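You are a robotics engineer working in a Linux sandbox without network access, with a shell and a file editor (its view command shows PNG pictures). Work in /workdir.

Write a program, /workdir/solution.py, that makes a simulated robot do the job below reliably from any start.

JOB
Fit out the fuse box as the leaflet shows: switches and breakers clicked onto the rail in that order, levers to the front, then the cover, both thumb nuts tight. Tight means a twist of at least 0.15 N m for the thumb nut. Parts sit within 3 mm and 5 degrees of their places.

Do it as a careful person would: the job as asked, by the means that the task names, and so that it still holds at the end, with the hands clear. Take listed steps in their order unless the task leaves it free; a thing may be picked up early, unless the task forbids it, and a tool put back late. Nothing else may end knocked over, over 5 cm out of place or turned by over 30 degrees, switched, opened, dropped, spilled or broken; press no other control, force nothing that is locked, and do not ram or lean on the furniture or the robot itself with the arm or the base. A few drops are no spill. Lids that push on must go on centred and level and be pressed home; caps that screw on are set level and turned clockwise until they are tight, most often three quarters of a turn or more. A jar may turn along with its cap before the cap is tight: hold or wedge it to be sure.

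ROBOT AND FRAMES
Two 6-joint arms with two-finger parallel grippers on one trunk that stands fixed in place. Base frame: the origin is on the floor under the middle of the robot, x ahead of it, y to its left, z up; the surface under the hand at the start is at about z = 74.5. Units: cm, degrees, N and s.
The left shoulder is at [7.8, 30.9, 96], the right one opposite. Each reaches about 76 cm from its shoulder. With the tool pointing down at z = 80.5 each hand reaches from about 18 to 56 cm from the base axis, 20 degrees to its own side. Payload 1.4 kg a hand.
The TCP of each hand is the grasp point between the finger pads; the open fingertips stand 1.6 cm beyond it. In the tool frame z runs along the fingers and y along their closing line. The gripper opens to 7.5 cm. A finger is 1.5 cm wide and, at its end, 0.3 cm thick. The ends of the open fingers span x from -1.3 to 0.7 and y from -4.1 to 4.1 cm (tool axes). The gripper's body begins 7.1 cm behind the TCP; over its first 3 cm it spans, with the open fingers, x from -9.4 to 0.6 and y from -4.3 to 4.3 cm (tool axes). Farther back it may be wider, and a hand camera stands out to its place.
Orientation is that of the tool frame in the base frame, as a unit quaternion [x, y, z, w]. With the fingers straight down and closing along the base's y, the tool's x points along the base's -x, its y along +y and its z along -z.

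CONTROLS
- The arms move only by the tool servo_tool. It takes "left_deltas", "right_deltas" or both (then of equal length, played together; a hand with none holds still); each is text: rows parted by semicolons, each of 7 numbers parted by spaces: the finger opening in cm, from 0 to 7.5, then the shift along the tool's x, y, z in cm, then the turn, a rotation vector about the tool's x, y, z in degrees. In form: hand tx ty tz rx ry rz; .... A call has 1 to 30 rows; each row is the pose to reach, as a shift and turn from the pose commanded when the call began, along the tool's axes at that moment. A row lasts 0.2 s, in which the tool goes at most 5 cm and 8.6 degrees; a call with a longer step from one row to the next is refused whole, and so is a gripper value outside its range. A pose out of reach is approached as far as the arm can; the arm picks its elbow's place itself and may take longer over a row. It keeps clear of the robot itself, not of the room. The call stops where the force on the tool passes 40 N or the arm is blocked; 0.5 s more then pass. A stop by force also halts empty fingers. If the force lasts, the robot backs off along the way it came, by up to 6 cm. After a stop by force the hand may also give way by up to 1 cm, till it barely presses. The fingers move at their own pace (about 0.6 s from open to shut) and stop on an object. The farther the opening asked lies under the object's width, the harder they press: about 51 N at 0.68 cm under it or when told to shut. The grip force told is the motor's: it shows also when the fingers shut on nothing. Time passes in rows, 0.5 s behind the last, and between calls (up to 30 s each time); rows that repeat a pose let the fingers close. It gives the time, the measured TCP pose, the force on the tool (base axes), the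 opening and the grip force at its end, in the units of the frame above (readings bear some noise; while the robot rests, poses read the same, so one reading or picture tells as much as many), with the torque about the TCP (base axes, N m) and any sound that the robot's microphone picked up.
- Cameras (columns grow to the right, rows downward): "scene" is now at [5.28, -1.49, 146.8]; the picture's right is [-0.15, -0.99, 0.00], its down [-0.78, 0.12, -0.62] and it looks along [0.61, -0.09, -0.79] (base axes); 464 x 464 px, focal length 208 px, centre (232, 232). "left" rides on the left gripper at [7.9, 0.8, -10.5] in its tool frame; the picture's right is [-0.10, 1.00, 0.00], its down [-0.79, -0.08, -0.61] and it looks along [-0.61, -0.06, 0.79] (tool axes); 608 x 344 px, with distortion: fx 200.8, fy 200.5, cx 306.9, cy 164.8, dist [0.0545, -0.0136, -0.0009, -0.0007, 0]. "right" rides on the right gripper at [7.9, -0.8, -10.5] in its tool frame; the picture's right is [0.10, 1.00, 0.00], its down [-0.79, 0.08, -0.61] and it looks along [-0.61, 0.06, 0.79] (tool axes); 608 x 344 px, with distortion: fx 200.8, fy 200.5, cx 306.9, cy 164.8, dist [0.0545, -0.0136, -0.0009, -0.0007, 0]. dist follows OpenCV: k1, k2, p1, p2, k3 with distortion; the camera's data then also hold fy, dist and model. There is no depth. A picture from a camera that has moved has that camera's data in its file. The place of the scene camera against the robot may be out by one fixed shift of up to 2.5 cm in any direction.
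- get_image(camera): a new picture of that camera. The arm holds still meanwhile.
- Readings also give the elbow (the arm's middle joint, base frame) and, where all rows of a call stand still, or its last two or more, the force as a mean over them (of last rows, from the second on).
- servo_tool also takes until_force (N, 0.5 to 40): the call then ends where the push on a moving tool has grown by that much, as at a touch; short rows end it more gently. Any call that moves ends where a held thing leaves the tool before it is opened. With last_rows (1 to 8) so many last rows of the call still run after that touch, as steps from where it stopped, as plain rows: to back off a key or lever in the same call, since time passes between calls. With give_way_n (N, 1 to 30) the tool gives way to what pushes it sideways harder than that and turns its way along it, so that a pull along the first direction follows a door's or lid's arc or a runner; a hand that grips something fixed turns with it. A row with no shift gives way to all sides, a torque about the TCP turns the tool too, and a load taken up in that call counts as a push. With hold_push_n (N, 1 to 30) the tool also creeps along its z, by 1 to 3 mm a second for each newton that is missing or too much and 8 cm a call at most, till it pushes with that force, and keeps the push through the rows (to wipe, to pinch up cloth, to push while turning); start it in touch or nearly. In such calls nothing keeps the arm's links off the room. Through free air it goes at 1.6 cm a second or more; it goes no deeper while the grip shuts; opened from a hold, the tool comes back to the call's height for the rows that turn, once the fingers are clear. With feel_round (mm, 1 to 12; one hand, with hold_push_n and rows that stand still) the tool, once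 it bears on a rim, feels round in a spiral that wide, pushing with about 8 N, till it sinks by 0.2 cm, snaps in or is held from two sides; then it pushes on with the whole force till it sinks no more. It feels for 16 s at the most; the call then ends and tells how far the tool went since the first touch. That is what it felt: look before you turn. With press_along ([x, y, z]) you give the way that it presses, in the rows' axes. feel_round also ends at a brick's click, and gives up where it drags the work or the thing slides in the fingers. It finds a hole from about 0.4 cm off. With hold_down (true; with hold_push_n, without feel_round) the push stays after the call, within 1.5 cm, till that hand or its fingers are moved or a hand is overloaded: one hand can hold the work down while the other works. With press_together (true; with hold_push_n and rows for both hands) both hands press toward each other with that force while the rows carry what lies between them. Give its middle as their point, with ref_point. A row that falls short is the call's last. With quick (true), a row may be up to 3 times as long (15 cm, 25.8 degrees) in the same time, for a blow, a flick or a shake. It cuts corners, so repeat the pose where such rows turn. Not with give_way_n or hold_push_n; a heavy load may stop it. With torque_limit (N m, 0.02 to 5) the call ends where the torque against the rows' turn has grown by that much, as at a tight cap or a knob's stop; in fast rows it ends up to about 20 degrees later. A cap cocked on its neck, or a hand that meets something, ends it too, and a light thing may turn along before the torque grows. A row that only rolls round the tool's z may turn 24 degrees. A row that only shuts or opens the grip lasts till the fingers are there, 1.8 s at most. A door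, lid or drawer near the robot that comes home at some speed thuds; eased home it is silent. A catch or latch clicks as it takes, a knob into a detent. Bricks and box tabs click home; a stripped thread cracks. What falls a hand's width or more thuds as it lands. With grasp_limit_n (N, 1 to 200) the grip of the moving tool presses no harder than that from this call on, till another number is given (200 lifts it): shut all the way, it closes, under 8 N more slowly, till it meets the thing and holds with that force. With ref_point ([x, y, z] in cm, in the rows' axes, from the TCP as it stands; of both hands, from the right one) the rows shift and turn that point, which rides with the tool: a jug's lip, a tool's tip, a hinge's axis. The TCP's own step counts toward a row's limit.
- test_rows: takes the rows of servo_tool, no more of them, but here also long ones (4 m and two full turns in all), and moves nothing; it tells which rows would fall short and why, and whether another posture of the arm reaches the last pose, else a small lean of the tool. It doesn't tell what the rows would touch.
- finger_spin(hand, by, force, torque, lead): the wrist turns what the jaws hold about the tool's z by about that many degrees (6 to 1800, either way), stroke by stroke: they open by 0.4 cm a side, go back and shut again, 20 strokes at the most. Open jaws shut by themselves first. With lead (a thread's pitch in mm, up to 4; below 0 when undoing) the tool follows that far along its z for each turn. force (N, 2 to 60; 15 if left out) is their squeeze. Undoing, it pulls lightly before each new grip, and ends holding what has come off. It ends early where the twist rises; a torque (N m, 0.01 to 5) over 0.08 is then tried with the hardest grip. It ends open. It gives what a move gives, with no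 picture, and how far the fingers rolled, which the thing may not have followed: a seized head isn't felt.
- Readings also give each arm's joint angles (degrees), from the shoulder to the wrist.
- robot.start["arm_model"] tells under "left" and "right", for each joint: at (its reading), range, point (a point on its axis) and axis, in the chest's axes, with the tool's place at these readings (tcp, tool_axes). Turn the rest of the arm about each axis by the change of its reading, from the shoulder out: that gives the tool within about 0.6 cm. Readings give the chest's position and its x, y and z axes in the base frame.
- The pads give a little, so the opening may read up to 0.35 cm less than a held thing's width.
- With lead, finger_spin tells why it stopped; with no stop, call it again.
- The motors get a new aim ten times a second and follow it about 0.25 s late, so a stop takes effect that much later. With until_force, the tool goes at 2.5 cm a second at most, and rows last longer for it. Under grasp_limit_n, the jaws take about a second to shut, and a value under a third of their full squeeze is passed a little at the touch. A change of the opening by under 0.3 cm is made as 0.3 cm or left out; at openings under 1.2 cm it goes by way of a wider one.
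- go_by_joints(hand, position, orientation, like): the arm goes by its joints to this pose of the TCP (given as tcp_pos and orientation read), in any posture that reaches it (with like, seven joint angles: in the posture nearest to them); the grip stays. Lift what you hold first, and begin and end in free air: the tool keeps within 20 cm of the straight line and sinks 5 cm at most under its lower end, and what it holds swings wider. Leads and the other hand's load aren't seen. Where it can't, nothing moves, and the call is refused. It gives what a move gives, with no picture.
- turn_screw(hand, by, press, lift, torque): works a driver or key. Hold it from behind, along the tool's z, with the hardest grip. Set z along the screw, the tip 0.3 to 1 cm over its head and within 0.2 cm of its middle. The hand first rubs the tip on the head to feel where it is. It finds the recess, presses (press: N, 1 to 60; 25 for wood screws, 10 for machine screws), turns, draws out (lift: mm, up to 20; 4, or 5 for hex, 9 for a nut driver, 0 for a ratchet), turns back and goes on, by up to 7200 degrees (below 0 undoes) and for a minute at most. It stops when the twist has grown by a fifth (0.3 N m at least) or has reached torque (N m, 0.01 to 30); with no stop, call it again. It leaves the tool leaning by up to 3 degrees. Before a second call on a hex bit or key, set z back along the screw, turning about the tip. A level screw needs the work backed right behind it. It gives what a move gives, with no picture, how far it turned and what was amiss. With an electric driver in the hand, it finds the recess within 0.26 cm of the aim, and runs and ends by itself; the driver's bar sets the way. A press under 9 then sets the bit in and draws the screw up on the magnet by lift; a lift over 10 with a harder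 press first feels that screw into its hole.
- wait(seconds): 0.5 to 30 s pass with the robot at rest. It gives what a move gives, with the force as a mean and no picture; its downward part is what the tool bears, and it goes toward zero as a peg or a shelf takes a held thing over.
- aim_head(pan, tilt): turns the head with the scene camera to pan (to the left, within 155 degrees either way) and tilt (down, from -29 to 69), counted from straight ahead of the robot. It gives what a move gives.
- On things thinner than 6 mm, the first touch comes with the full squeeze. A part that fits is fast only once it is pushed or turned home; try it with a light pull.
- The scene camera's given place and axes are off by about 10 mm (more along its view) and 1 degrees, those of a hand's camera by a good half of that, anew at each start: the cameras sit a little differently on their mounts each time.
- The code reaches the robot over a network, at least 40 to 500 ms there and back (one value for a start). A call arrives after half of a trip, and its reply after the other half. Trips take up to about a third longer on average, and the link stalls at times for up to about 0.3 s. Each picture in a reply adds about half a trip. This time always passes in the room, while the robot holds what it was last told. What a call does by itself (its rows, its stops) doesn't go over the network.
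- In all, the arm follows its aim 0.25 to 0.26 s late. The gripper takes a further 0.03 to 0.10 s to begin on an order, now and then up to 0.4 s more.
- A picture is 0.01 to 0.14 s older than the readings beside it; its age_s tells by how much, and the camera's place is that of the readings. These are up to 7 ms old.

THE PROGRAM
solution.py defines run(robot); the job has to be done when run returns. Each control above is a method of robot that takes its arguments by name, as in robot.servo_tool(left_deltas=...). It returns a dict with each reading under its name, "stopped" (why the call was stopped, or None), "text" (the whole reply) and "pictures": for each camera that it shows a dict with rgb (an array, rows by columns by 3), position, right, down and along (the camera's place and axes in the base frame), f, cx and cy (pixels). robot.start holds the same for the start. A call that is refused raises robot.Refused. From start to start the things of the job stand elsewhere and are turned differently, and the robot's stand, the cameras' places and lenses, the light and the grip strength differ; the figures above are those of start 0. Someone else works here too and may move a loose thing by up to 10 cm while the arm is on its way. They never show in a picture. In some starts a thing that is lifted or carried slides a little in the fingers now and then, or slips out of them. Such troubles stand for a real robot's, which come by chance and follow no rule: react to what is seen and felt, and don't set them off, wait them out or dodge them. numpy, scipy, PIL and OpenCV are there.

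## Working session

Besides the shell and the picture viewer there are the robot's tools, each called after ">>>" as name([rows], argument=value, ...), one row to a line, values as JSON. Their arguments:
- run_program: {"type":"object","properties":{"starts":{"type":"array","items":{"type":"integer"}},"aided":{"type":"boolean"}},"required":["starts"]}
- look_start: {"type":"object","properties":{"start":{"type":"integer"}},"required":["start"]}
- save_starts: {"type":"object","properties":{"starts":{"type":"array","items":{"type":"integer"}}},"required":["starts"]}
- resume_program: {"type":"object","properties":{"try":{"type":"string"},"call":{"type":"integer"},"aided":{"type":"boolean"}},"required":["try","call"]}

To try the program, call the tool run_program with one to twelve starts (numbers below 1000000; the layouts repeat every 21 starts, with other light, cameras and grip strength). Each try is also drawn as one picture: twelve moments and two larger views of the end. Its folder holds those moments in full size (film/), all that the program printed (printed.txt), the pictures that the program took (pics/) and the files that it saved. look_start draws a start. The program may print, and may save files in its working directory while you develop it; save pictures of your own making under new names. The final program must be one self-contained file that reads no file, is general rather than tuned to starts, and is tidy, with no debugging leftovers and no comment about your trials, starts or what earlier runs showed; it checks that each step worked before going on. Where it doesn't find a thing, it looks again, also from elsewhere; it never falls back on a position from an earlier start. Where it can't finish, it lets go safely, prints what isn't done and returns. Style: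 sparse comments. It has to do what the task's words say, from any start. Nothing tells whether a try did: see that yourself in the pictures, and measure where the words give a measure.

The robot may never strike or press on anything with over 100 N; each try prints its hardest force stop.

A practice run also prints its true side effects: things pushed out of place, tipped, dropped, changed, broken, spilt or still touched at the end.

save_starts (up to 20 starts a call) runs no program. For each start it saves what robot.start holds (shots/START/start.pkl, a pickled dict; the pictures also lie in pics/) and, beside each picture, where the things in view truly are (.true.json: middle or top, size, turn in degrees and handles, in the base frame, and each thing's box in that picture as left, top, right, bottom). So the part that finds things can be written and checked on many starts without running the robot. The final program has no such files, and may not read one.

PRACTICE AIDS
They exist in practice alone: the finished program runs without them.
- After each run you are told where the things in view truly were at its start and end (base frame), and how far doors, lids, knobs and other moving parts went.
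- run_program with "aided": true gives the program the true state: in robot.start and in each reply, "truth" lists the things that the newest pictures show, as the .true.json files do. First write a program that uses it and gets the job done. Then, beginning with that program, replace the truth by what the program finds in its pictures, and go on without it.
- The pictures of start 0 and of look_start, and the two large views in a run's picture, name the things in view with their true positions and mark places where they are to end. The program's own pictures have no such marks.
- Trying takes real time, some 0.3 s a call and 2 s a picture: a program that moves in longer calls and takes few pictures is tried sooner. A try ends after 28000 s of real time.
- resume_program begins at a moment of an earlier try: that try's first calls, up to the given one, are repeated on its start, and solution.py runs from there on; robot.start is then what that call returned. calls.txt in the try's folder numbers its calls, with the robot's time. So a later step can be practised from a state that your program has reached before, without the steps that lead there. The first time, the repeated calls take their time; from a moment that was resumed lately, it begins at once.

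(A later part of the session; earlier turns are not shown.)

```bash
cd /workdir; cat src/d_grips.py src/d_view.py src/e_hand.py
```

```text
# ---------------------------------------------------------------- the hand, and the ways to grip the parts

PAD = np.array([0, 0, 0.75])
FINGERTIP = np.array([[0.82, 0, 1.62], [-0.66, 0, 1.63], [-1.4, 0, 0.85]])


@functools.lru_cache(None)
def hand_points(opening):
    """Points all over the hand, and the extra room that each should have."""
    points = []
    for back in (-1.6, -1.3, -0.9, -0.5, 0, 0.5, 1, 1.7, 2.4, 3.4, 4.5, 5.8):
        heel = np.interp(back, (-1.6, 2.4, 4.5), (-0.66, -4.44, -9))
        thickness = np.interp(back, (-1.6, 0.66, 4, 5.2), (0.3, 0.73, 2.1, 2.5))
        points += [(x, side * (opening / 2 + y), -back)
                   for x in np.linspace(heel, 0.75, 6 + int(back)) for y in (0, thickness) for side in (1, -1)]
    points += itertools.product(np.linspace(-9.4, 0.7, 5), (-4.5, -1.5, 1.5, 4.5), (-7,))
    points += itertools.product((-9.4, 0.7), (-4.5, 0, 4.5), (-10, -14, -19, -25))
    points += [(x, y, z) for x, z in ((9.6, -9.2), (11, -11), (6.2, -11.8), (7.6, -13.6)) for y in (-2.6, 0, 2.6)]
    points = np.array(points)
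    return points, 0.05 * np.linalg.norm(points * (1, 0, 1) - PAD, axis=1)


class Grip:
    """T is the tool's pose in the part's frame; a part can be fitted only from a final grip."""

    def __init__(self, T, width, cost, final=False, skew=0.0):
        self.T, self.width, self.cost, self.final = T, width, cost, final
        self.taking = T @ spin(X, skew, PAD)


def pinch(point, turn):
    return shift(*point) @ turn @ shift(*-PAD)


def free_of(shape, grips):
    return [g for g in grips if shape.distance(carry(g.T, hand_points(g.width + 0.3)[0]), 1).min() > 0.05]


@functools.lru_cache(None)
def breaker_grips(width):
    grips = []
    for yaw, lean, y in itertools.product((-90, 90), (-65, -55, -45, -30, -15, 0, 12, 20, 28, 36, 45, 55, 65), (-0.4, 0, 0.4)):
        T = pinch((0, y, 0), pointing(yaw, lean))
        T = shift(z=SHOULDER + 0.17 - carry(T, FINGERTIP)[:, 2].min()) @ T
        grips.append(Grip(T, 2 * HALF_NOSE, abs(lean - 12) / 30 + abs(y) / 2, -16 < lean < 46))
    for yaw, lean in itertools.product((0, 180), range(-180, 180, 15)):
        for x, z in ((0, 4.6), (0, 2.8), (2.6, 3.2), (-2.6, 3.2)):
            grips.append(Grip(pinch((x, 0, z), pointing(yaw, lean)), width - 0.12, 0.3 + abs(x) / 3 + (z < 4) / 3))
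        for x, low, high in ((0.7, GROOVE, NOSE), (3.2, 0, SHOULDER), (-3.2, 0, SHOULDER)):
            for y in {width / 2 - 1.25, 1.25 - width / 2}:
                grips.append(Grip(pinch((x, y, (low + high) / 2), spin(X, 90) @ pointing(yaw, lean)), high - low, 1.5))
    return free_of(breaker_shape(next(name for name in WIDTHS if WIDTHS[name] == width)), grips)


def cover_grips():
    return [Grip(pinch((BAR_X, 0, PLATE + 1.05 + (abs(lean) + abs(skew)) / 90), pointing(yaw, lean)), 1.2,
                 abs(lean) / 30 + abs(skew) / 6, True, skew)
            for yaw, lean, skew in itertools.product((-90, 90), range(-20, 31, 10), range(-20, 21, 5))]


def nut_grips():
    """By the knurl, by the shank or end to end. A nut that lay goes onto its stud with the hand nearly level."""
    grips = []
    for yaw in range(0, 360, 15):
        for lean in (*range(-180, 180, 10), -65):
            final = -11 < lean < 31 or -76 < lean < -59
            grips.append(Grip(pinch((0, 0, KNURL), pointing(yaw, lean)), 2 * NUT_RADIUS, abs(lean) / 90, final))
        for k in (1, -1):
            grips += [Grip(pinch((0, 0, 0.55), pointing(yaw, 90 * k)) @ shift(z=-0.4), 2 * SHANK_RADIUS, 3),
                      Grip(pinch((0, 0, NUT_TOP / 2), spin(Z, yaw) @ spin(X, 90 * k)) @ shift(z=-0.55), NUT_TOP, 3)]
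    return grips


# ---------------------------------------------------------------- pictures

class View:
    """A picture as an ideal pinhole camera would have taken it."""

    def __init__(self, picture):
        image = np.asarray(picture["rgb"], np.float32)
        h, w = image.shape[:2]
        self.f, self.centre = picture["f"], np.array([picture["cx"], picture["cy"]]) - 0.5
        self.free = np.ones((h, w), np.uint8)
        if picture.get("dist") is not None:
            ideal = np.array([[self.f, 0, self.centre[0]], [0, self.f, self.centre[1]], [0, 0, 1]])
            lens = ideal.copy()
            lens[1, 1] = picture.get("fy", self.f)
            maps = cv2.initUndistortRectifyMap(lens, np.asarray(picture["dist"], float), None, ideal, (w, h), cv2.CV_32FC1)
            image = cv2.remap(image, *maps, cv2.INTER_CUBIC, borderMode=cv2.BORDER_REPLICATE)
            self.free = cv2.remap(self.free, *maps, cv2.INTER_NEAREST)
        self.free = cv2.erode(self.free, np.ones((5, 5), np.uint8), borderValue=0)
        self.image, self.blurs = self._balanced(np.clip(image, 0, 255)), {}

    @staticmethod
    def _balanced(image):
        pixels = cv2.blur(image, (5, 5))[::4, ::4].reshape(-1, 3)
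        pixels = pixels[pixels.mean(1) >= np.median(pixels.mean(1))] + 1
        tints = pixels / pixels.mean(1, keepdims=True)
        cast = np.median(tints, axis=0)
        for _ in range(3):
            off = np.linalg.norm(tints - cast, axis=1)
            cast = tints[off <= np.median(off)].mean(0)
        return (image * (140 / np.median(pixels) / cast)).astype(np.float32)

    def blurred(self, sigma):
        return cv2.GaussianBlur(self.image, (0, 0), sigma) @ OPPONENT

    def likeness(self):
        """How much each pixel has of each tint, where it has no more of another."""
        colours = self.blurred(1.0)
        light, hue, maps = colours[..., 0], colours[..., 1:], {}
        for name, colour in TINTS.items():
            a, b = unit((colour @ OPPONENT)[1:])
            maps[name] = (hue @ (a, b) - 2.5 * np.abs(hue @ (-b, a))) / (light + 30)
        maps["black"] = 1 - (light + 1.5 * np.linalg.norm(hue, axis=2)) / 130
        most = np.max(list(maps.values()), axis=0).clip(0)
        return {name: np.float32(like * (like >= most)) for name, like in maps.items()}

    def gradients(self, blur):
        """Changes of colour across and down the picture, without the soft ones of shadows."""
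        if blur not in self.blurs:
            image = (self.blurred(0.8 * blur) - 0.8 * self.blurred(2.5 * blur)) * (2.5 * blur + 1)
            self.blurs[blur] = np.float32(np.gradient(image, axis=(1, 0)))
        return self.blurs[blur]

    def pixels(self, points):
        return self.f * points[..., :2] / np.maximum(points[..., 2:], 0.5) + self.centre

    def rays(self, pixels):
        pixels = np.asarray(pixels, float)
        return np.concatenate([(pixels - self.centre) / self.f, np.ones(pixels.shape[:-1] + (1,))], -1)

    def shows(self, pixels):
        h, w = self.free.shape
        u, v = np.clip(np.rint(pixels), 0, (w - 1, h - 1)).astype(int).T
        return self.free[v, u].T > 0

    def hide(self, points, margin):
        hull = cv2.convexHull(np.rint(np.clip(self.pixels(points), -3000, 3000)).astype(np.int32))
        cv2.fillConvexPoly(self.free, hull, 0)
        cv2.polylines(self.free, [hull], True, 0, 2 * margin)

    def sample(self, pixels, image=None):
        grid = pixels.reshape(len(pixels), -1, 2).astype(np.float32)
        found = cv2.remap(self.image if image is None else image, grid, None, cv2.INTER_LINEAR,
                          borderMode=cv2.BORDER_REPLICATE)
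        return found.reshape(pixels.shape[:-1] + (-1,))

    def across(self, points, directions):
        """Pixels of edge points and the edges' normals in the picture."""
        at = self.pixels(points)
        along = unit(self.pixels(points + 0.01 * directions) - at)
        return at, along[:, ::-1] * (-1, 1)

    def find_edges(self, at, normal, step, reach):
        """Offset and strength of the best edge on each normal; step is the expected change of colour, or 0."""
        offsets = np.arange(-np.ceil(reach) - 1.5, np.ceil(reach) + 1.6, 0.5)
        along = normal[:, ::-1] * (1, -1)
        grid = (at[:, None, None] + offsets[:, None, None] * normal[:, None, None]
                + np.array([[-1.3], [0], [1.3]]) * along[:, None, None])
        profile = self.sample(grid).mean(2) @ OPPONENT
        change = (profile[:, 4:] - profile[:, :-4] + profile[:, 3:-1] - profile[:, 1:-3]) / 1.5
        known = np.abs(step).any(1)
        strength = np.where(known[:, None], np.einsum("nsc,nc->ns", change, step), np.linalg.norm(change, axis=2))
        left, mid, right = strength[:, :-2], strength[:, 1:-1], strength[:, 2:]
        offsets = offsets[3:-3]
        merit = np.where((mid >= left) & (mid > right) & (mid > 0), np.sqrt(np.abs(mid)), 0)
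        merit = merit * np.exp(-0.5 * (offsets / reach) ** 2)
        each, best = np.arange(len(at)), merit.argmax(1)
        left, mid, right = left[each, best], mid[each, best], right[each, best]
        fine = np.clip(0.25 * (right - left) / np.maximum(2 * mid - left - right, 1e-6), -0.25, 0.25)
        return offsets[best] + fine, np.where(merit[each, best] > 0, mid, 0)

    def slopes(self, points, normal, origin):
        """How edge points move along their normals per shift and turn about origin (camera axes)."""
        g = np.c_[normal, -(normal * points[:, :2]).sum(1) / points[:, 2]] * self.f / points[:, 2:]
        return np.c_[g, np.cross(points - origin, g)]


OPPONENT = np.array([[1 / 3, 1 / 3, 1 / 3], [0.7, -0.7, 0], [0.45, 0.45, -0.9]], np.float32).T


class Outline:
    """The edges that a shape at pose T (camera frame) shows among other bodies."""

    def __init__(self, view, shape, T, others=()):
        marks = shape.marks_from(inv(T)[:3, 3])
        points = carry(T, shape.points(marks))
        keep = (points[:, 2] > 3) & view.shows(view.pixels(points))
        keep &= np.linalg.norm(np.cross(unit(points), marks[:, 4:] @ T[:3, :3].T), axis=1) > 0.25
        marks, points = marks[keep], points[keep]
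        bodies, favour = [(shape, T)] + list(others), 2 * (1 - shape.coarseness)
        keep = cast_all(bodies, points / points[:, 2:], favour)[0] > points[:, 2] - 0.06
        marks, points = marks[keep], points[keep]
        at, normal = view.across(points, marks[:, 4:] @ T[:3, :3].T)
        (d0, c0, n0), (d1, c1, n1) = (cast_all(bodies, view.rays(at + k * normal), favour) for k in (-0.9, 0.9))
        step = (c1 - c0) @ OPPONENT
        sure = (np.abs(step[:, 0]) > 62) | (np.linalg.norm(step[:, 1:], axis=1) > 25)
        step[:, 0] *= np.where(np.abs(step[:, 0]) > 66, 1, 0.4)
        keep = (np.abs(step[:, 0]) > 5) | sure | (np.abs((n0 * n1).sum(1)) < 0.7) | (np.abs(d0 - d1) > 0.9)
        keep &= np.minimum(d0, d1) > points[:, 2] - 1.2
        self.marks, self.sure = marks[keep], sure[keep]
        self.worth = np.where(sure, 1, np.where(np.maximum(c0, c1).max(1) > 60, 0.5, 0.1))[keep]
        self.points, self.directions = shape.points(self.marks), self.marks[:, 4:]
        self.step = (unit(step) * sure[:, None])[keep]

    def match(self, view, T, reach):
        """Slopes, offsets and weights of the edges found near this outline at pose T."""
        points = carry(T, self.points)
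        if not len(points):
            return np.zeros((0, 6)), np.zeros(0), np.zeros(0)
        at, normal = view.across(points, self.directions @ T[:3, :3].T)
        offset, strength = view.find_edges(at, normal, self.step, reach)
        weight = np.clip((strength - 3.5) / 14, 0, 1) * self.worth * view.shows(at)
        return view.slopes(points, normal, T[:3, 3]), offset, weight

    def scores(self, view, turns, places, blur):
        """How well each of many poses agrees with the blurred picture."""
        some = np.flatnonzero(self.sure) if blur > 1.5 and self.sure.sum() > 20 else np.flatnonzero(self.worth >= self.worth.max() / 2)
        some = some[np.linspace(0, len(some) - 1, min(len(some), 100 if blur > 2 else 300)).astype(int)]
        points = self.points[some] @ turns.transpose(0, 2, 1) + places[:, None]
        at = view.pixels(points)
        along = unit(view.pixels(points + 0.01 * self.directions[some] @ turns.transpose(0, 2, 1)) - at)
        across, down = (view.sample(at, image) for image in view.gradients(blur))
        change = along[..., :1] * down - along[..., 1:] * across
        stray = along[..., :1] * across + along[..., 1:] * down
        square = (change ** 2) @ np.ones(3)
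        size = np.sqrt(square + stray ** 2 @ np.full(3, 2.0)) + 1e-6
        agree = np.einsum("pnc,nc->pn", change, self.step[some])
        agree = np.where(self.sure[some], agree * np.abs(agree), 0.35 * square)
        return (agree / size / (size + 12) * view.shows(at)).mean(1)


def robust(offset, scale):
    return np.clip(1 - (offset / scale) ** 2, 0, 1) ** 2


def search(view, shape, T, spread, others=(), blurs=(5, 3.5, 2.5, 1.8, 1.2, 0.9), count=500):
    """Score and pose of the best match near T; spread maps unit noise to steps in camera axes."""
    outline = Outline(view, shape, T, others)
    if len(outline.points) < 10:
        return -1, T
    random = np.random.default_rng(0)
    kept, width = np.zeros((1, spread.shape[1])), 1.0
    for k, blur in enumerate(np.maximum(np.multiply(blurs, shape.coarseness), 0.9)):
        n = count * (4 if k == 0 else 1)
        tries = kept[random.integers(len(kept), size=n)] + width * random.normal(size=(n, kept.shape[1]))
        tries = np.vstack([kept, tries])
        steps = tries @ spread.T
        score = outline.scores(view, Rotation.from_rotvec(steps[:, 3:]).as_matrix() @ T[:3, :3],
                               T[:3, 3] + steps[:, :3], blur)
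        score -= 0.001 * (tries ** 2).sum(1)
        kept, width = tries[np.argsort(-score)[:4 + count // 30]], width * (0.4 if k == 0 else 0.62)
    return score.max(), nudged(T, spread @ kept[0])


class Fit:
    """A shape's pose in the camera, refined on the picture's edges; prior is an information matrix."""

    def __init__(self, view, shape, T, others=(), prior=None, expected=None, reaches=(4, 3, 2, 1.5)):
        prior = np.diag([0.3] * 3 + [30] * 3) if prior is None else prior
        expected = T if expected is None else expected
        for k, reach in enumerate(reaches):
            if k in (0, len(reaches) - 2):
                outline = Outline(view, shape, T, others)
            slopes, offset, weight = outline.match(view, T, reach := max(1.5, reach * shape.coarseness))
            step, pull = np.zeros(6), prior @ gap(T, expected)
            for scale in (2, 1.4, 1, 0.8):
                w = weight * robust(offset - slopes @ step, scale * reach)
                self.information = (slopes.T * w) @ slopes
                step = np.linalg.solve(self.information + prior, (slopes.T * w) @ offset + pull)
            T = nudged(T, step)
        self.T, self.outline, self.surprise = T, outline, gap(expected, T) @ prior @ gap(expected, T)
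        self.rest = (slopes.T * w) @ (offset - slopes @ step)
        self.hits = (np.abs(offset - slopes @ step) < 0.9) & (weight > 0.1)
        self.count = outline.worth.sum()
        self.quality = outline.worth @ self.hits / max(self.count, min(30, 150 * shape.spacing))
        sharpness = outline.scores(view, T[None, :3, :3], T[None, :3, 3], 0.9)[0] if self.count else 0
        self.merit = self.quality ** 2 * (max(sharpness, 0) * self.count) ** 0.3

    def pull(self, expected):
        """The edges' pull on a pose, to go with the information matrix."""
        return self.information @ gap(expected, self.T) + self.rest


# Corners of a finger's outline in the tool frame, y counted from the pad, and samples per edge.
FINGER = np.array([[0.6, 2.49, -5.2], [0.53, 2.08, -4.0], [0.49, 0.73, -0.66], [0.55, 0.31, 1.6], [0.82, -0.07, 1.62],
                   [-0.66, -0.035, 1.63], [-2.79, 0.07, -0.6], [-4.44, 0.195, -2.4]])
FINGER_SAMPLES = (3, 12, 6, 1, 2, 8, 8)


class Fingers(Outline):
    def __init__(self, opening):
        points, directions = [], []
        for side in (1, -1):
            corners = (FINGER + Y * opening / 2) * (1, side, 1)
            for a, b, n in zip(corners, corners[1:], FINGER_SAMPLES):
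                points.append(np.linspace(a, b, n + 2)[1:-1])
                directions.append(np.tile(unit(b - a) * side, (n, 1)))
        self.points, self.directions = np.vstack(points), np.vstack(directions)
        self.sure = self.worth = np.ones(len(self.points), bool)
        self.step = np.tile(X, (len(self.points), 1))


def camera_pose(picture):
    axes = np.array([picture["right"], picture["down"], picture["along"]]).T
    return pose(Rotation.from_matrix(axes).as_matrix(), picture["position"])


class HandCamera:
    """Finds from the fingers' outlines where the tool lies in the camera's frame."""
    PRIOR = np.diag(1 / np.array([0.4, 0.4, 0.7] + [0.6 * DEG] * 3) ** 2)

    def __init__(self, picture, read, opening):
        self.nominal = self.tool = inv(camera_pose(picture)) @ read
        self.samples = []
        self.calibrate(picture, opening)

    def calibrate(self, picture, opening):
        self.samples.append((View(picture), Fingers(opening)))
        random, T = np.random.default_rng(0), self.nominal.copy()
        for blur, width in ((4, 0.6), (2.5, 0.25), (1.5, 0.1)):
            places = T[:3, 3] + width * random.normal(size=(1500, 3)) * (1, 1, 1.5)
            turns = np.tile(T[:3, :3], (len(places), 1, 1))
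            T[:3, 3] = places[np.argmax(sum(fingers.scores(view, turns, places, blur) for view, fingers in self.samples))]
        for reach in (4, 3, 3, 2, 2, 1.5, 1.5):
            slopes, offset, weight = map(np.concatenate, zip(*(f.match(view, T, reach) for view, f in self.samples)))
            weighted = slopes.T * weight * robust(offset, 1.2 * reach) * 4 / np.sqrt(len(self.samples))
            T = nudged(T, np.linalg.solve(weighted @ slopes + self.PRIOR,
                                          weighted @ offset + self.PRIOR @ gap(T, self.nominal)))
        self.tool = T

    def view(self, picture, opening):
        view = View(picture)
        blade = np.vstack([FINGER[:3], FINGER[6:], [(0.8, 0, -0.6), (0.8, 0, -6), (-9, 0.3, -4.5), (-9, 2.5, -6)]])
        for side, part in itertools.product((1, -1), (blade, FINGER[2:7])):
            view.hide(carry(self.tool, (part + Y * opening / 2) * (1, side, 1)), 3)
        half = max(5.0, opening / 2 + 2.6)
        view.hide(carry(self.tool, list(itertools.product((-9.4, 0.7), (-half, half), (-11, -5.2)))), 3)
        return view
```

```bash
cd /workdir; cat src/f_belief.py src/g_arm.py src/h_see.py src/i_move.py
```

```text
# ---------------------------------------------------------------- what is known, and how well

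def spreads(x, y, z, roll, pitch, yaw):
    return np.diag([x, y, z, roll * DEG, pitch * DEG, yaw * DEG]) ** 2


MODEL_ERROR = spreads(0.02, 0.02, 0.02, 0.1, 0.1, 0.1)


def both(turn):
    return np.kron(np.eye(2), turn)


def lever(offset):
    """Maps a step of a body about one point to its step about another, offset from the first."""
    return np.block([[np.eye(3), np.cross(np.eye(3), offset).T], [np.zeros((3, 3)), np.eye(3)]])


class Belief:
    """A Kalman filter over the things' poses and the errors of the arms' readings."""

    def __init__(self):
        self.members, self.cov = [], np.zeros((0, 0))

    def reset(self, member, cov):
        if member not in self.members:
            member.slot = slice(len(self.cov), len(self.cov) + len(cov))
            self.members.append(member)
            self.cov = np.pad(self.cov, (0, len(cov)))
        self.fade(member.slot, 0, cov)

    def fade(self, slot, kept, noise):
        self.cov[slot] *= kept
        self.cov[:, slot] *= kept
        self.cov[slot, slot] += noise

    def slopes(self, *parts):
        rows = np.zeros((6, len(self.cov)))
        for member, block in parts:
            rows[:, member.slot] = block
        return rows

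    def update(self, rows, pull, information):
        gain = self.cov @ rows.T @ np.linalg.inv(np.eye(6) + information @ (rows @ self.cov @ rows.T + MODEL_ERROR))
        self.cov = self.cov - gain @ information @ rows @ self.cov
        self.cov = (self.cov + self.cov.T) / 2
        for member in self.members:
            member.correct(gain[member.slot] @ pull)


class Thing:
    """T is its pose in the base frame or, while an arm holds it, in that arm's tool frame.

    It is told by a patch of a tint, about patch wide, at the point mark. Besides standing it may lie in some turns.
    """

    def __init__(self, name, shape, grips=(), weight=0.0, tint=None, mark=(0, 0, 0), patch=0.8, turns=()):
        self.name, self.shape, self.grips, self.weight = name, shape, grips, weight
        self.tint, self.mark, self.patch = tint, np.array(mark, float), patch
        self.stances = [shift(z=-carry(turn, shape.skin)[:, 2].min()) @ turn for turn in (np.eye(4), *turns)]
        self.stances = [shift(*-carry(T, shape.middle)[:2]) @ T for T in self.stances]
        self.T = self.holder = self.grip = self.last_seen = None

    def correct(self, step):
        if self.T is not None:
            self.T = nudged(self.T, step)

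    @property
    def place(self):
        return self.holder.tool @ self.T if self.holder else self.T

    @property
    def middle(self):
        return carry(self.place, self.shape.middle)


# ---------------------------------------------------------------- arms

UPPER_ARM, FOREARM, ELBOW_BEND = 26.4, 25.224, 13.76
WRIST = np.array([-4.4, 0, -16.63])
JOINT_RANGES = np.array([[-100, 100], [-40, 118], [24, 168], [-87, 87], [-80, 80], [-117, 117]])
EMPTY = 0.6
STIFFNESS = np.array([8000, 8000, 8000, 1000, 1000, 1000]) * DEG  # N cm per degree


class Linkage:
    """Kinematics of one arm, with angles in degrees, counted alike on both sides."""

    def __init__(self, base):
        self.base = np.asarray(base, float)

    def frames(self, q):
        """The tool's pose, and a point and the axis of each joint."""
        links = ((self.base, Z, q[0]), (2 * X, Y, q[1]), (UPPER_ARM * Z, Y, q[2] - ELBOW_BEND),
                 (FOREARM * Z, Y, q[3] + ELBOW_BEND), (7.4 * Z, -X, q[4]), ((0, 0, 0), -Z, q[5]))
        T, points, axes = np.eye(4), [], []
        for offset, axis, angle in links:
            T = T @ shift(*offset) @ spin(axis, angle)
            points.append(T[:3, 3])
            axes.append(T[:3, :3] @ axis)
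        return T @ shift(*-WRIST), np.array(points), np.array(axes)

    def joints(self, T):
        """Joint angles for one or many tool poses; beyond reach the elbow's angle goes on falling."""
        x, z = T[..., :3, 0], T[..., :3, 2]
        wrist = T[..., :3, 3] + T[..., :3, :3] @ WRIST - self.base
        out = unit(wrist * (1, 1, 0))
        pitch = np.arctan2((z * out).sum(-1), z[..., 2]) % (2 * np.pi)
        sin, cos = np.sin(pitch), np.cos(pitch)
        r, h = (wrist * out).sum(-1) - 2 - 7.4 * sin, wrist[..., 2] - 7.4 * cos
        stretch = (r ** 2 + h ** 2 - UPPER_ARM ** 2 - FOREARM ** 2) / (2 * UPPER_ARM * FOREARM)
        bend = np.arccos(np.clip(stretch, -1, 1))
        lift = np.arctan2(r, h) - np.arctan2(FOREARM * np.sin(bend), UPPER_ARM + FOREARM * np.cos(bend))
        elbow = bend + ELBOW_BEND * DEG
        hinge = sin[..., None] * Z - cos[..., None] * out
        twist = np.arctan2((np.cross(hinge, x) * z).sum(-1), -(hinge * x).sum(-1))
        return np.stack([np.arctan2(out[..., 1], out[..., 0]), lift, elbow - np.maximum(stretch - 1, 0),
                         pitch - lift - elbow, np.arcsin((z * np.cross(Z, out)).sum(-1)), twist], -1) / DEG

    def margin(self, T):
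        """About how many cm of error the joints' ranges leave room for."""
        q = self.joints(T)
        return np.minimum((q - JOINT_RANGES[:, 0]) / (1, 1, 3, 1, 1, 1), JOINT_RANGES[:, 1] - q).min(-1) / 4

    def leaned(self, T, margin=1.0):
        """T with the fingers swung outward as far as it takes to reach it."""
        if self.margin(T) >= margin:
            return T
        side = unit(np.cross(T[:3, 3] + T[:3, :3] @ WRIST - self.base, Z))
        tries = np.array([pose(rot(side * lean * DEG) @ T[:3, :3], T[:3, 3]) for lean in range(60)])
        return tries[np.argmax(np.minimum(self.margin(tries), margin))]

    def sweep(self, T, goal):
        """Poses on the way that the joints take by themselves."""
        q, to = self.joints(T), self.joints(goal)
        return [self.frames(angles)[0] for angles in np.linspace(q, to, int(np.abs(to - q).max() / 3) + 2)]

    def error_slopes(self, T):
        """How joint offsets (degrees) and sag under weight move the tool."""
        tool, points, axes = self.frames(self.joints(T))
        slopes = np.r_[np.cross(axes, tool[:3, 3] - points).T, axes.T] * DEG
        weights = ((1.5, points[1:3].mean(0), 1), (1, points[2:4].mean(0), 2), (0.5, points[4], 3),
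                   (1, carry(tool, (-4, 0, -10)), 5))
        load = [sum(mass * np.cross(Z, at - points[j]) @ axes[j] for mass, at, link in weights if link >= j)
                for j in range(1, 5)]
        return np.c_[slopes, slopes[:, 1:5] * load / (80, 50, 10, 10)]


class Arm:
    ERRORS = np.diag([0.6, 1.2, 1.2, 3, 2.5, 3] + [0.7] * 4 + [0.5] * 3 + [0.1] * 3 + [0.4 * DEG] * 3) ** 2
    PLAY = spreads(0.08, 0.08, 0.06, 0.2, 0.2, 0.2)

    def __init__(self, robot, side, belief):
        self.robot, self.side, self.belief, self.held, self.busy = robot, side, belief, None, True
        points = robot.start["arm_model"][side]["point"]
        self.links = Linkage(np.r_[points[0][:2], points[1][2]] + robot.start["chest position"])
        self.home_slopes = self.links.error_slopes(shift(*self.links.base + (30, 0, -6)) @ pointing())
        self.home_slopes[3:] = 0
        self.errors = np.zeros(len(self.ERRORS) + 6)
        belief.reset(self, block_diag(self.ERRORS, self.PLAY))
        self.read, self.heard = np.eye(4), ""
        self.note(robot.start)
        self.command, self.opening, self.trim = self.read, 7.5, np.zeros(3)
        self.camera = HandCamera(robot.start["pictures"][side], self.read, self.width)

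    def note(self, reply):
        read = pose(Rotation.from_quat(reply[self.side + "_orientation"]).as_matrix(), reply[self.side + "_tcp_pos"])
        distance, angle = apart(self.read, read)
        kept = np.exp(-0.1 - distance / 8 - angle / 30)
        self.errors[-6:] *= kept
        self.belief.fade(slice(self.slot.stop - 6, self.slot.stop), kept, (1 - kept ** 2) * self.PLAY)
        self.reply, self.read = reply, read
        self.heard += "".join(line for line in reply["text"].splitlines() if line.startswith("heard"))
        self.width = reply[self.side + "_grip_width"]

    def correct(self, step):
        self.errors += step

    def slopes(self, read):
        return np.c_[self.links.error_slopes(read) - self.home_slopes, np.eye(6, 3), both(read[:3, :3]), np.eye(6)]

    @property
    def tool(self):
        """Where the tool truly is."""
        return nudged(self.read, self.slopes(self.read) @ self.errors)

    def reading_for(self, tool):
        read = tool
        for _ in range(3):
            read = nudged(tool, -self.slopes(read) @ self.errors)
        return read

    @property
    def dropped(self):
        return self.held and (self.width < EMPTY or "left the tool" in (self.reply["stopped"] or ""))

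    def play(self, commands, opening=None):
        self.opening = self.opening if opening is None else opening
        rows = [inv(self.command) @ T for T in commands[:30]]
        text = "; ".join(" ".join(f"{value:.4f}" for value in (self.opening, *T[:3, 3], *rotvec(T[:3, :3]) / DEG))
                         for T in rows)
        self.note(self.robot.servo_tool(**{self.side + "_deltas": text}))
        fell_short = self.reply["stopped"] or "as far as the arm can" in self.reply["text"]
        self.command = self.read if fell_short else commands[len(rows) - 1]
        if self.reply["stopped"] or self.dropped:
            raise Setback(f"the {self.held.name} left the fingers" if self.dropped else self.reply["stopped"])
        if commands[30:]:
            self.play(self.steps(commands[30:31], 4.5) + commands[31:])

    def steps(self, commands, pace):
        """Evenly spaced rows along a chain of commands."""
        chain = [self.command] + list(commands)
        lengths = [np.max(np.divide(apart(a, b), (pace, min(7.5, 3 * pace)))) + 1e-6 for a, b in zip(chain, chain[1:])]
        reached = np.r_[0, np.cumsum(lengths)]
        marks = np.interp(np.linspace(0, reached[-1], int(reached[-1]) + 2), reached, range(len(chain)))[1:-1]
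        return [nudged(chain[int(m)], gap(chain[int(m)], chain[int(m) + 1]) * (m % 1)) for m in marks] + chain[-1:]

    def command_for(self, tool, force=(0, 0, 0), at=None):
        """The command under which the soft joints keep this pose while the tool bears its load and pushes."""
        read = self.links.leaned(shift(*self.trim) @ self.reading_for(tool), 0.1)
        if self.links.margin(read) < -0.3:
            raise Setback("a pose is out of reach")
        q = self.links.joints(read)
        _, points, axes = self.links.frames(q)
        torques = np.cross((tool[:3, 3] if at is None else at) - points, force)
        if self.held:
            middle = carry(tool @ self.held.T, self.held.shape.middle)
            torques = torques + np.cross(middle - points, self.held.weight * Z)
        q += (torques * axes).sum(1) / STIFFNESS
        return self.links.frames(np.clip(q, *JOINT_RANGES.T))[0]

    def move(self, *tools, force=(0, 0, 0), at=None, pace=1.5, rest=0, opening=None):
        rows = self.steps([self.command_for(tool, force, at) for tool in tools], pace)
        self.play(rows + rows[-1:] * rest, opening)

    def push(self, tool, forces, at=None, pace=1.5, rest=0):
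        rows = self.steps([self.command_for(tool, force, at) for force in forces], pace)
        self.play(rows + rows[-1:] * rest)

    def settle(self, tool, point=(0, 0, 0), within=0.12, tries=3):
        """Goes to a pose in free air and trims away what a point of the tool falls short by; tells the rest."""
        for left in range(tries, -1, -1):
            self.move(tool, rest=1)
            short = carry(tool, point) - carry(self.tool, point)
            if not left or not within < np.linalg.norm(short) < 1.5:
                return np.linalg.norm(short)
            self.trim = np.clip(self.trim + 0.8 * short, -0.9, 0.9)

    def fingers(self, opening):
        self.play([self.command] * 2, opening)

    def twist(self, degrees, torque, squeeze):
        """Turns a nut with the fingers; tells how far they rolled and whether the torque was reached."""
        self.note(self.robot.finger_spin(hand=self.side, by=degrees, force=squeeze, torque=torque, lead=0.8 * np.sign(degrees).item()))
        self.command, self.opening = self.read, min(self.width, 7.5)
        return self.reply.get("fingers rolled", 0), "torque asked" in (self.reply["stopped"] or "")


# ---------------------------------------------------------------- looking

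GOOD_FIT = 0.6
FLAT_SLACKS = spreads(0.08, 0.08, 0, 0, 0, 0.25), spreads(0.9, 0.9, 0, 0, 0, 3)
LOOSE_SLACKS = spreads(0.1, 0.1, 0.02, 0.1, 0.1, 0.6), spreads(0.6, 0.6, 0.3, 4, 4, 6)
HELD_SLACKS = spreads(0.15, 0.02, 0.15, 0.3, 1.5, 0.3), spreads(0.6, 0.05, 0.6, 3, 10, 3), spreads(1, 0.05, 1, 1, 25, 1)


class Bench:
    """The things on the table, as far as they have been seen."""

    def __init__(self, robot):
        self.robot, self.belief, self.doubted = robot, Belief(), []
        self.pans = itertools.cycle((0, -20, 20))
        self.arms = self.left, self.right = [Arm(robot, side, self.belief) for side in ("left", "right")]
        self.box = Thing("fuse box", box_shape(), weight=10)
        self.rack, self.tray = Thing("breaker board", breaker_board_shape()), Thing("cover board", cover_board_shape())
        self.cover = Thing("cover", cover_shape(), cover_grips(), 1.2, "red", (-3.19, slot_y("red"), PLATE), 1.5)
        self.breakers = [Thing(name + " part", breaker_shape(name), breaker_grips(WIDTHS[name]), 0.6 * WIDTHS[name], name,
                               (-1.1, 0, 6.9), turns=[spin(axis, 90) for axis in (X, -X, Y, -Y)]) for name in LEAFLET_ORDER]
        self.nuts = [Thing("thumb nut", nut_shape(), nut_grips(), 0, "black", (0, 0, 1.8), 2.4, [spin(Y, 85), spin(Y, 180)])
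                     for _ in range(2)]
        self.things = [self.box, self.cover, self.rack, self.tray] + self.breakers + self.nuts
        self.fixtures = [(Shape([((-20, 16), span(45), (80, 90), DARK), ((-20, 10), span(8), (90, 150), DARK)]), np.eye(4))]

    def put(self, thing, T, cov, holder=None):
        thing.T, thing.holder = T, holder
        thing.last_seen = np.minimum(thing.middle, (np.inf, np.inf, TABLE_Z + 5))
        self.belief.reset(thing, cov)

    def known(self, *but):
        return [thing for thing in self.things if thing.T is not None and thing not in but]

    def bodies(self, camera, but):
        return [(thing.shape, camera @ thing.place) for thing in self.known(but)]

    def picture(self, arm):
        picture = self.robot.get_image(camera=arm.side)["pictures"][arm.side]
        if not arm.held and arm.width > 4 and len(arm.camera.samples) < 4:
            arm.camera.calibrate(picture, arm.width)
        return arm.camera.view(picture, arm.width)

    def track(self, arm, view, thing, found=None):
        """Finds a thing near where it should be; a good fit goes into the belief."""
        camera = arm.camera.tool @ inv(arm.tool)
        expected = camera @ thing.place
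        if thing.holder:
            rows = self.belief.slopes((thing, both(arm.camera.tool[:3, :3])))
            slacks, about = HELD_SLACKS, lever(thing.T[:3, 3] - PAD)
        else:
            moved = lever(thing.T[:3, 3] - arm.tool[:3, 3]) @ arm.slopes(arm.read)
            rows = both(camera[:3, :3]) @ self.belief.slopes((thing, np.eye(6)), (arm, -moved))
            slacks, about = LOOSE_SLACKS if thing.grips else FLAT_SLACKS, lever(thing.T[:3, 3] - thing.middle)
        others = self.bodies(camera, thing)
        own, best, to_beat = rows[:, thing.slot] @ about, None, GOOD_FIT
        for slack in slacks:
            cov = rows @ self.belief.cov @ rows.T + own @ slack @ own.T + MODEL_ERROR
            prior = np.linalg.inv(cov)
            T = search(view, thing.shape, expected, np.linalg.cholesky(cov), others)[1] if found is None else found
            fit = Fit(view, thing.shape, T, others, prior, expected)
            if fit.quality > to_beat and fit.surprise < 45:
                best, to_beat = (fit, slack), fit.quality
            if to_beat > 0.78 or fit.count < 12:
                break
            to_beat += 0.07
        if best:
            fit, slack = best
            self.belief.fade(thing.slot, 1, about @ slack @ about.T)
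            self.belief.update(rows, fit.pull(expected), fit.information)
        return best is not None

    def look(self, arm, *things):
        """Those of the things that a new picture shows where they should be."""
        view = self.picture(arm)
        return [thing for thing in things if thing.T is not None and self.track(arm, view, thing)]

    def landmarks(self, point):
        return [thing for thing in self.known() if not thing.grips and np.linalg.norm(thing.middle - point) < 25]

    def check(self, arm, *things):
        """Looks at things that have to be seen, with the landmarks round them."""
        around = [thing for thing in self.landmarks(arm.tool[:3, 3]) if thing not in things]
        seen = self.look(arm, *sorted(around + list(things), key=lambda thing: (not thing.holder, bool(thing.grips))))
        self.doubted = [thing for thing in things if thing not in seen]
        if self.doubted:
            raise Setback(f"the {self.doubted[0].name} is not where it should be")


# ---------------------------------------------------------------- moving about

ABOVE_ALL = TABLE_Z + STUD_TOP


class Mover(Bench):
    def clearance(self, tools, opening, but=(), load=None, floor=TABLE_Z):
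        """How far the hand and its load keep from the things, and above a floor."""
        points, extra = hand_points(round(opening, 1))
        if load:
            skin = carry(load.T, load.shape.skin[::3])
            points, extra = np.vstack([points, skin]), np.r_[extra, 0.05 * np.linalg.norm(skin, axis=1)]
        points = carry_each(np.array(tools), points).reshape(-1, 3)
        room = points[:, 2] - floor
        for shape, T in self.fixtures + [(thing.shape, thing.place) for thing in self.known(load, *but)]:
            room = np.minimum(room, shape.distance(carry(inv(T), points), 4))
        return (room.reshape(-1, len(extra)) - extra).min()

    def travel(self, arm, goal, opening=None):
        """Rises as far as the things in the way demand, crosses, and comes down to the goal."""
        for other in self.arms:
            if other is not arm and other.busy:
                self.park(other)
        arm.busy, arm.trim = True, np.zeros(3)
        start, goal = arm.tool, arm.links.leaned(goal)
        for height in np.arange(min(start[2, 3], goal[2, 3]), TABLE_Z + 30, 2):
            up, down = ([arm.links.leaned(shift(z=rise) @ T) for rise in np.linspace(0, max(height - T[2, 3], 0), 6)]
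                        for T in (start, goal))
            across = arm.links.sweep(up[-1], down[-1])
            if self.clearance(across, max(arm.width, opening or 0), load=arm.held, floor=ABOVE_ALL) > 1.8:
                break
        else:
            raise Setback("no free way for the arm")
        if up[-1][2, 3] > start[2, 3] + 1:
            arm.move(*up[1:], pace=2)
        arm.move(*across, pace=3 if arm.held else 4, opening=opening)
        if down[-1][2, 3] > goal[2, 3] + 0.01:
            arm.move(*down[::-1], pace=2)

    def park(self, arm):
        arm.busy = False
        self.travel(arm, shift(*arm.links.base * (1, 1.45, 1) + (19, 0, 1)) @ pointing(), None if arm.held else 7.5)
        arm.busy = False

    def vantage(self, arm, point, distance=24.0, turn=0.0, lean=0.0):
        """A free tool pose from which the hand's camera sees a point clear of the fingers."""
        out = point - arm.links.base
        bearing = np.arctan2(out[1], out[0]) / DEG
        for farther in range(0, 16, 2):
            aim = inv(arm.camera.tool)[:3, 3] + (distance + farther) * np.array([-0.33, 0, 0.94])
            tools = np.array([standing(*point, bearing) @ spin(Y, -more) @ pointing(turn - bearing / 2) @ shift(*-aim)
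                              for more in sorted(range(-24, 60, 3), key=lambda more: abs(more - lean))])
            tool = tools[np.argmax(np.minimum(arm.links.margin(tools), 1.5))]
            if self.clearance([tool], 7.5, floor=ABOVE_ALL) > 2:
                break
        return tool

    def free_arm(self, point):
        return min((arm for arm in self.arms if not arm.held), key=lambda arm: np.linalg.norm(point - arm.links.base))
```

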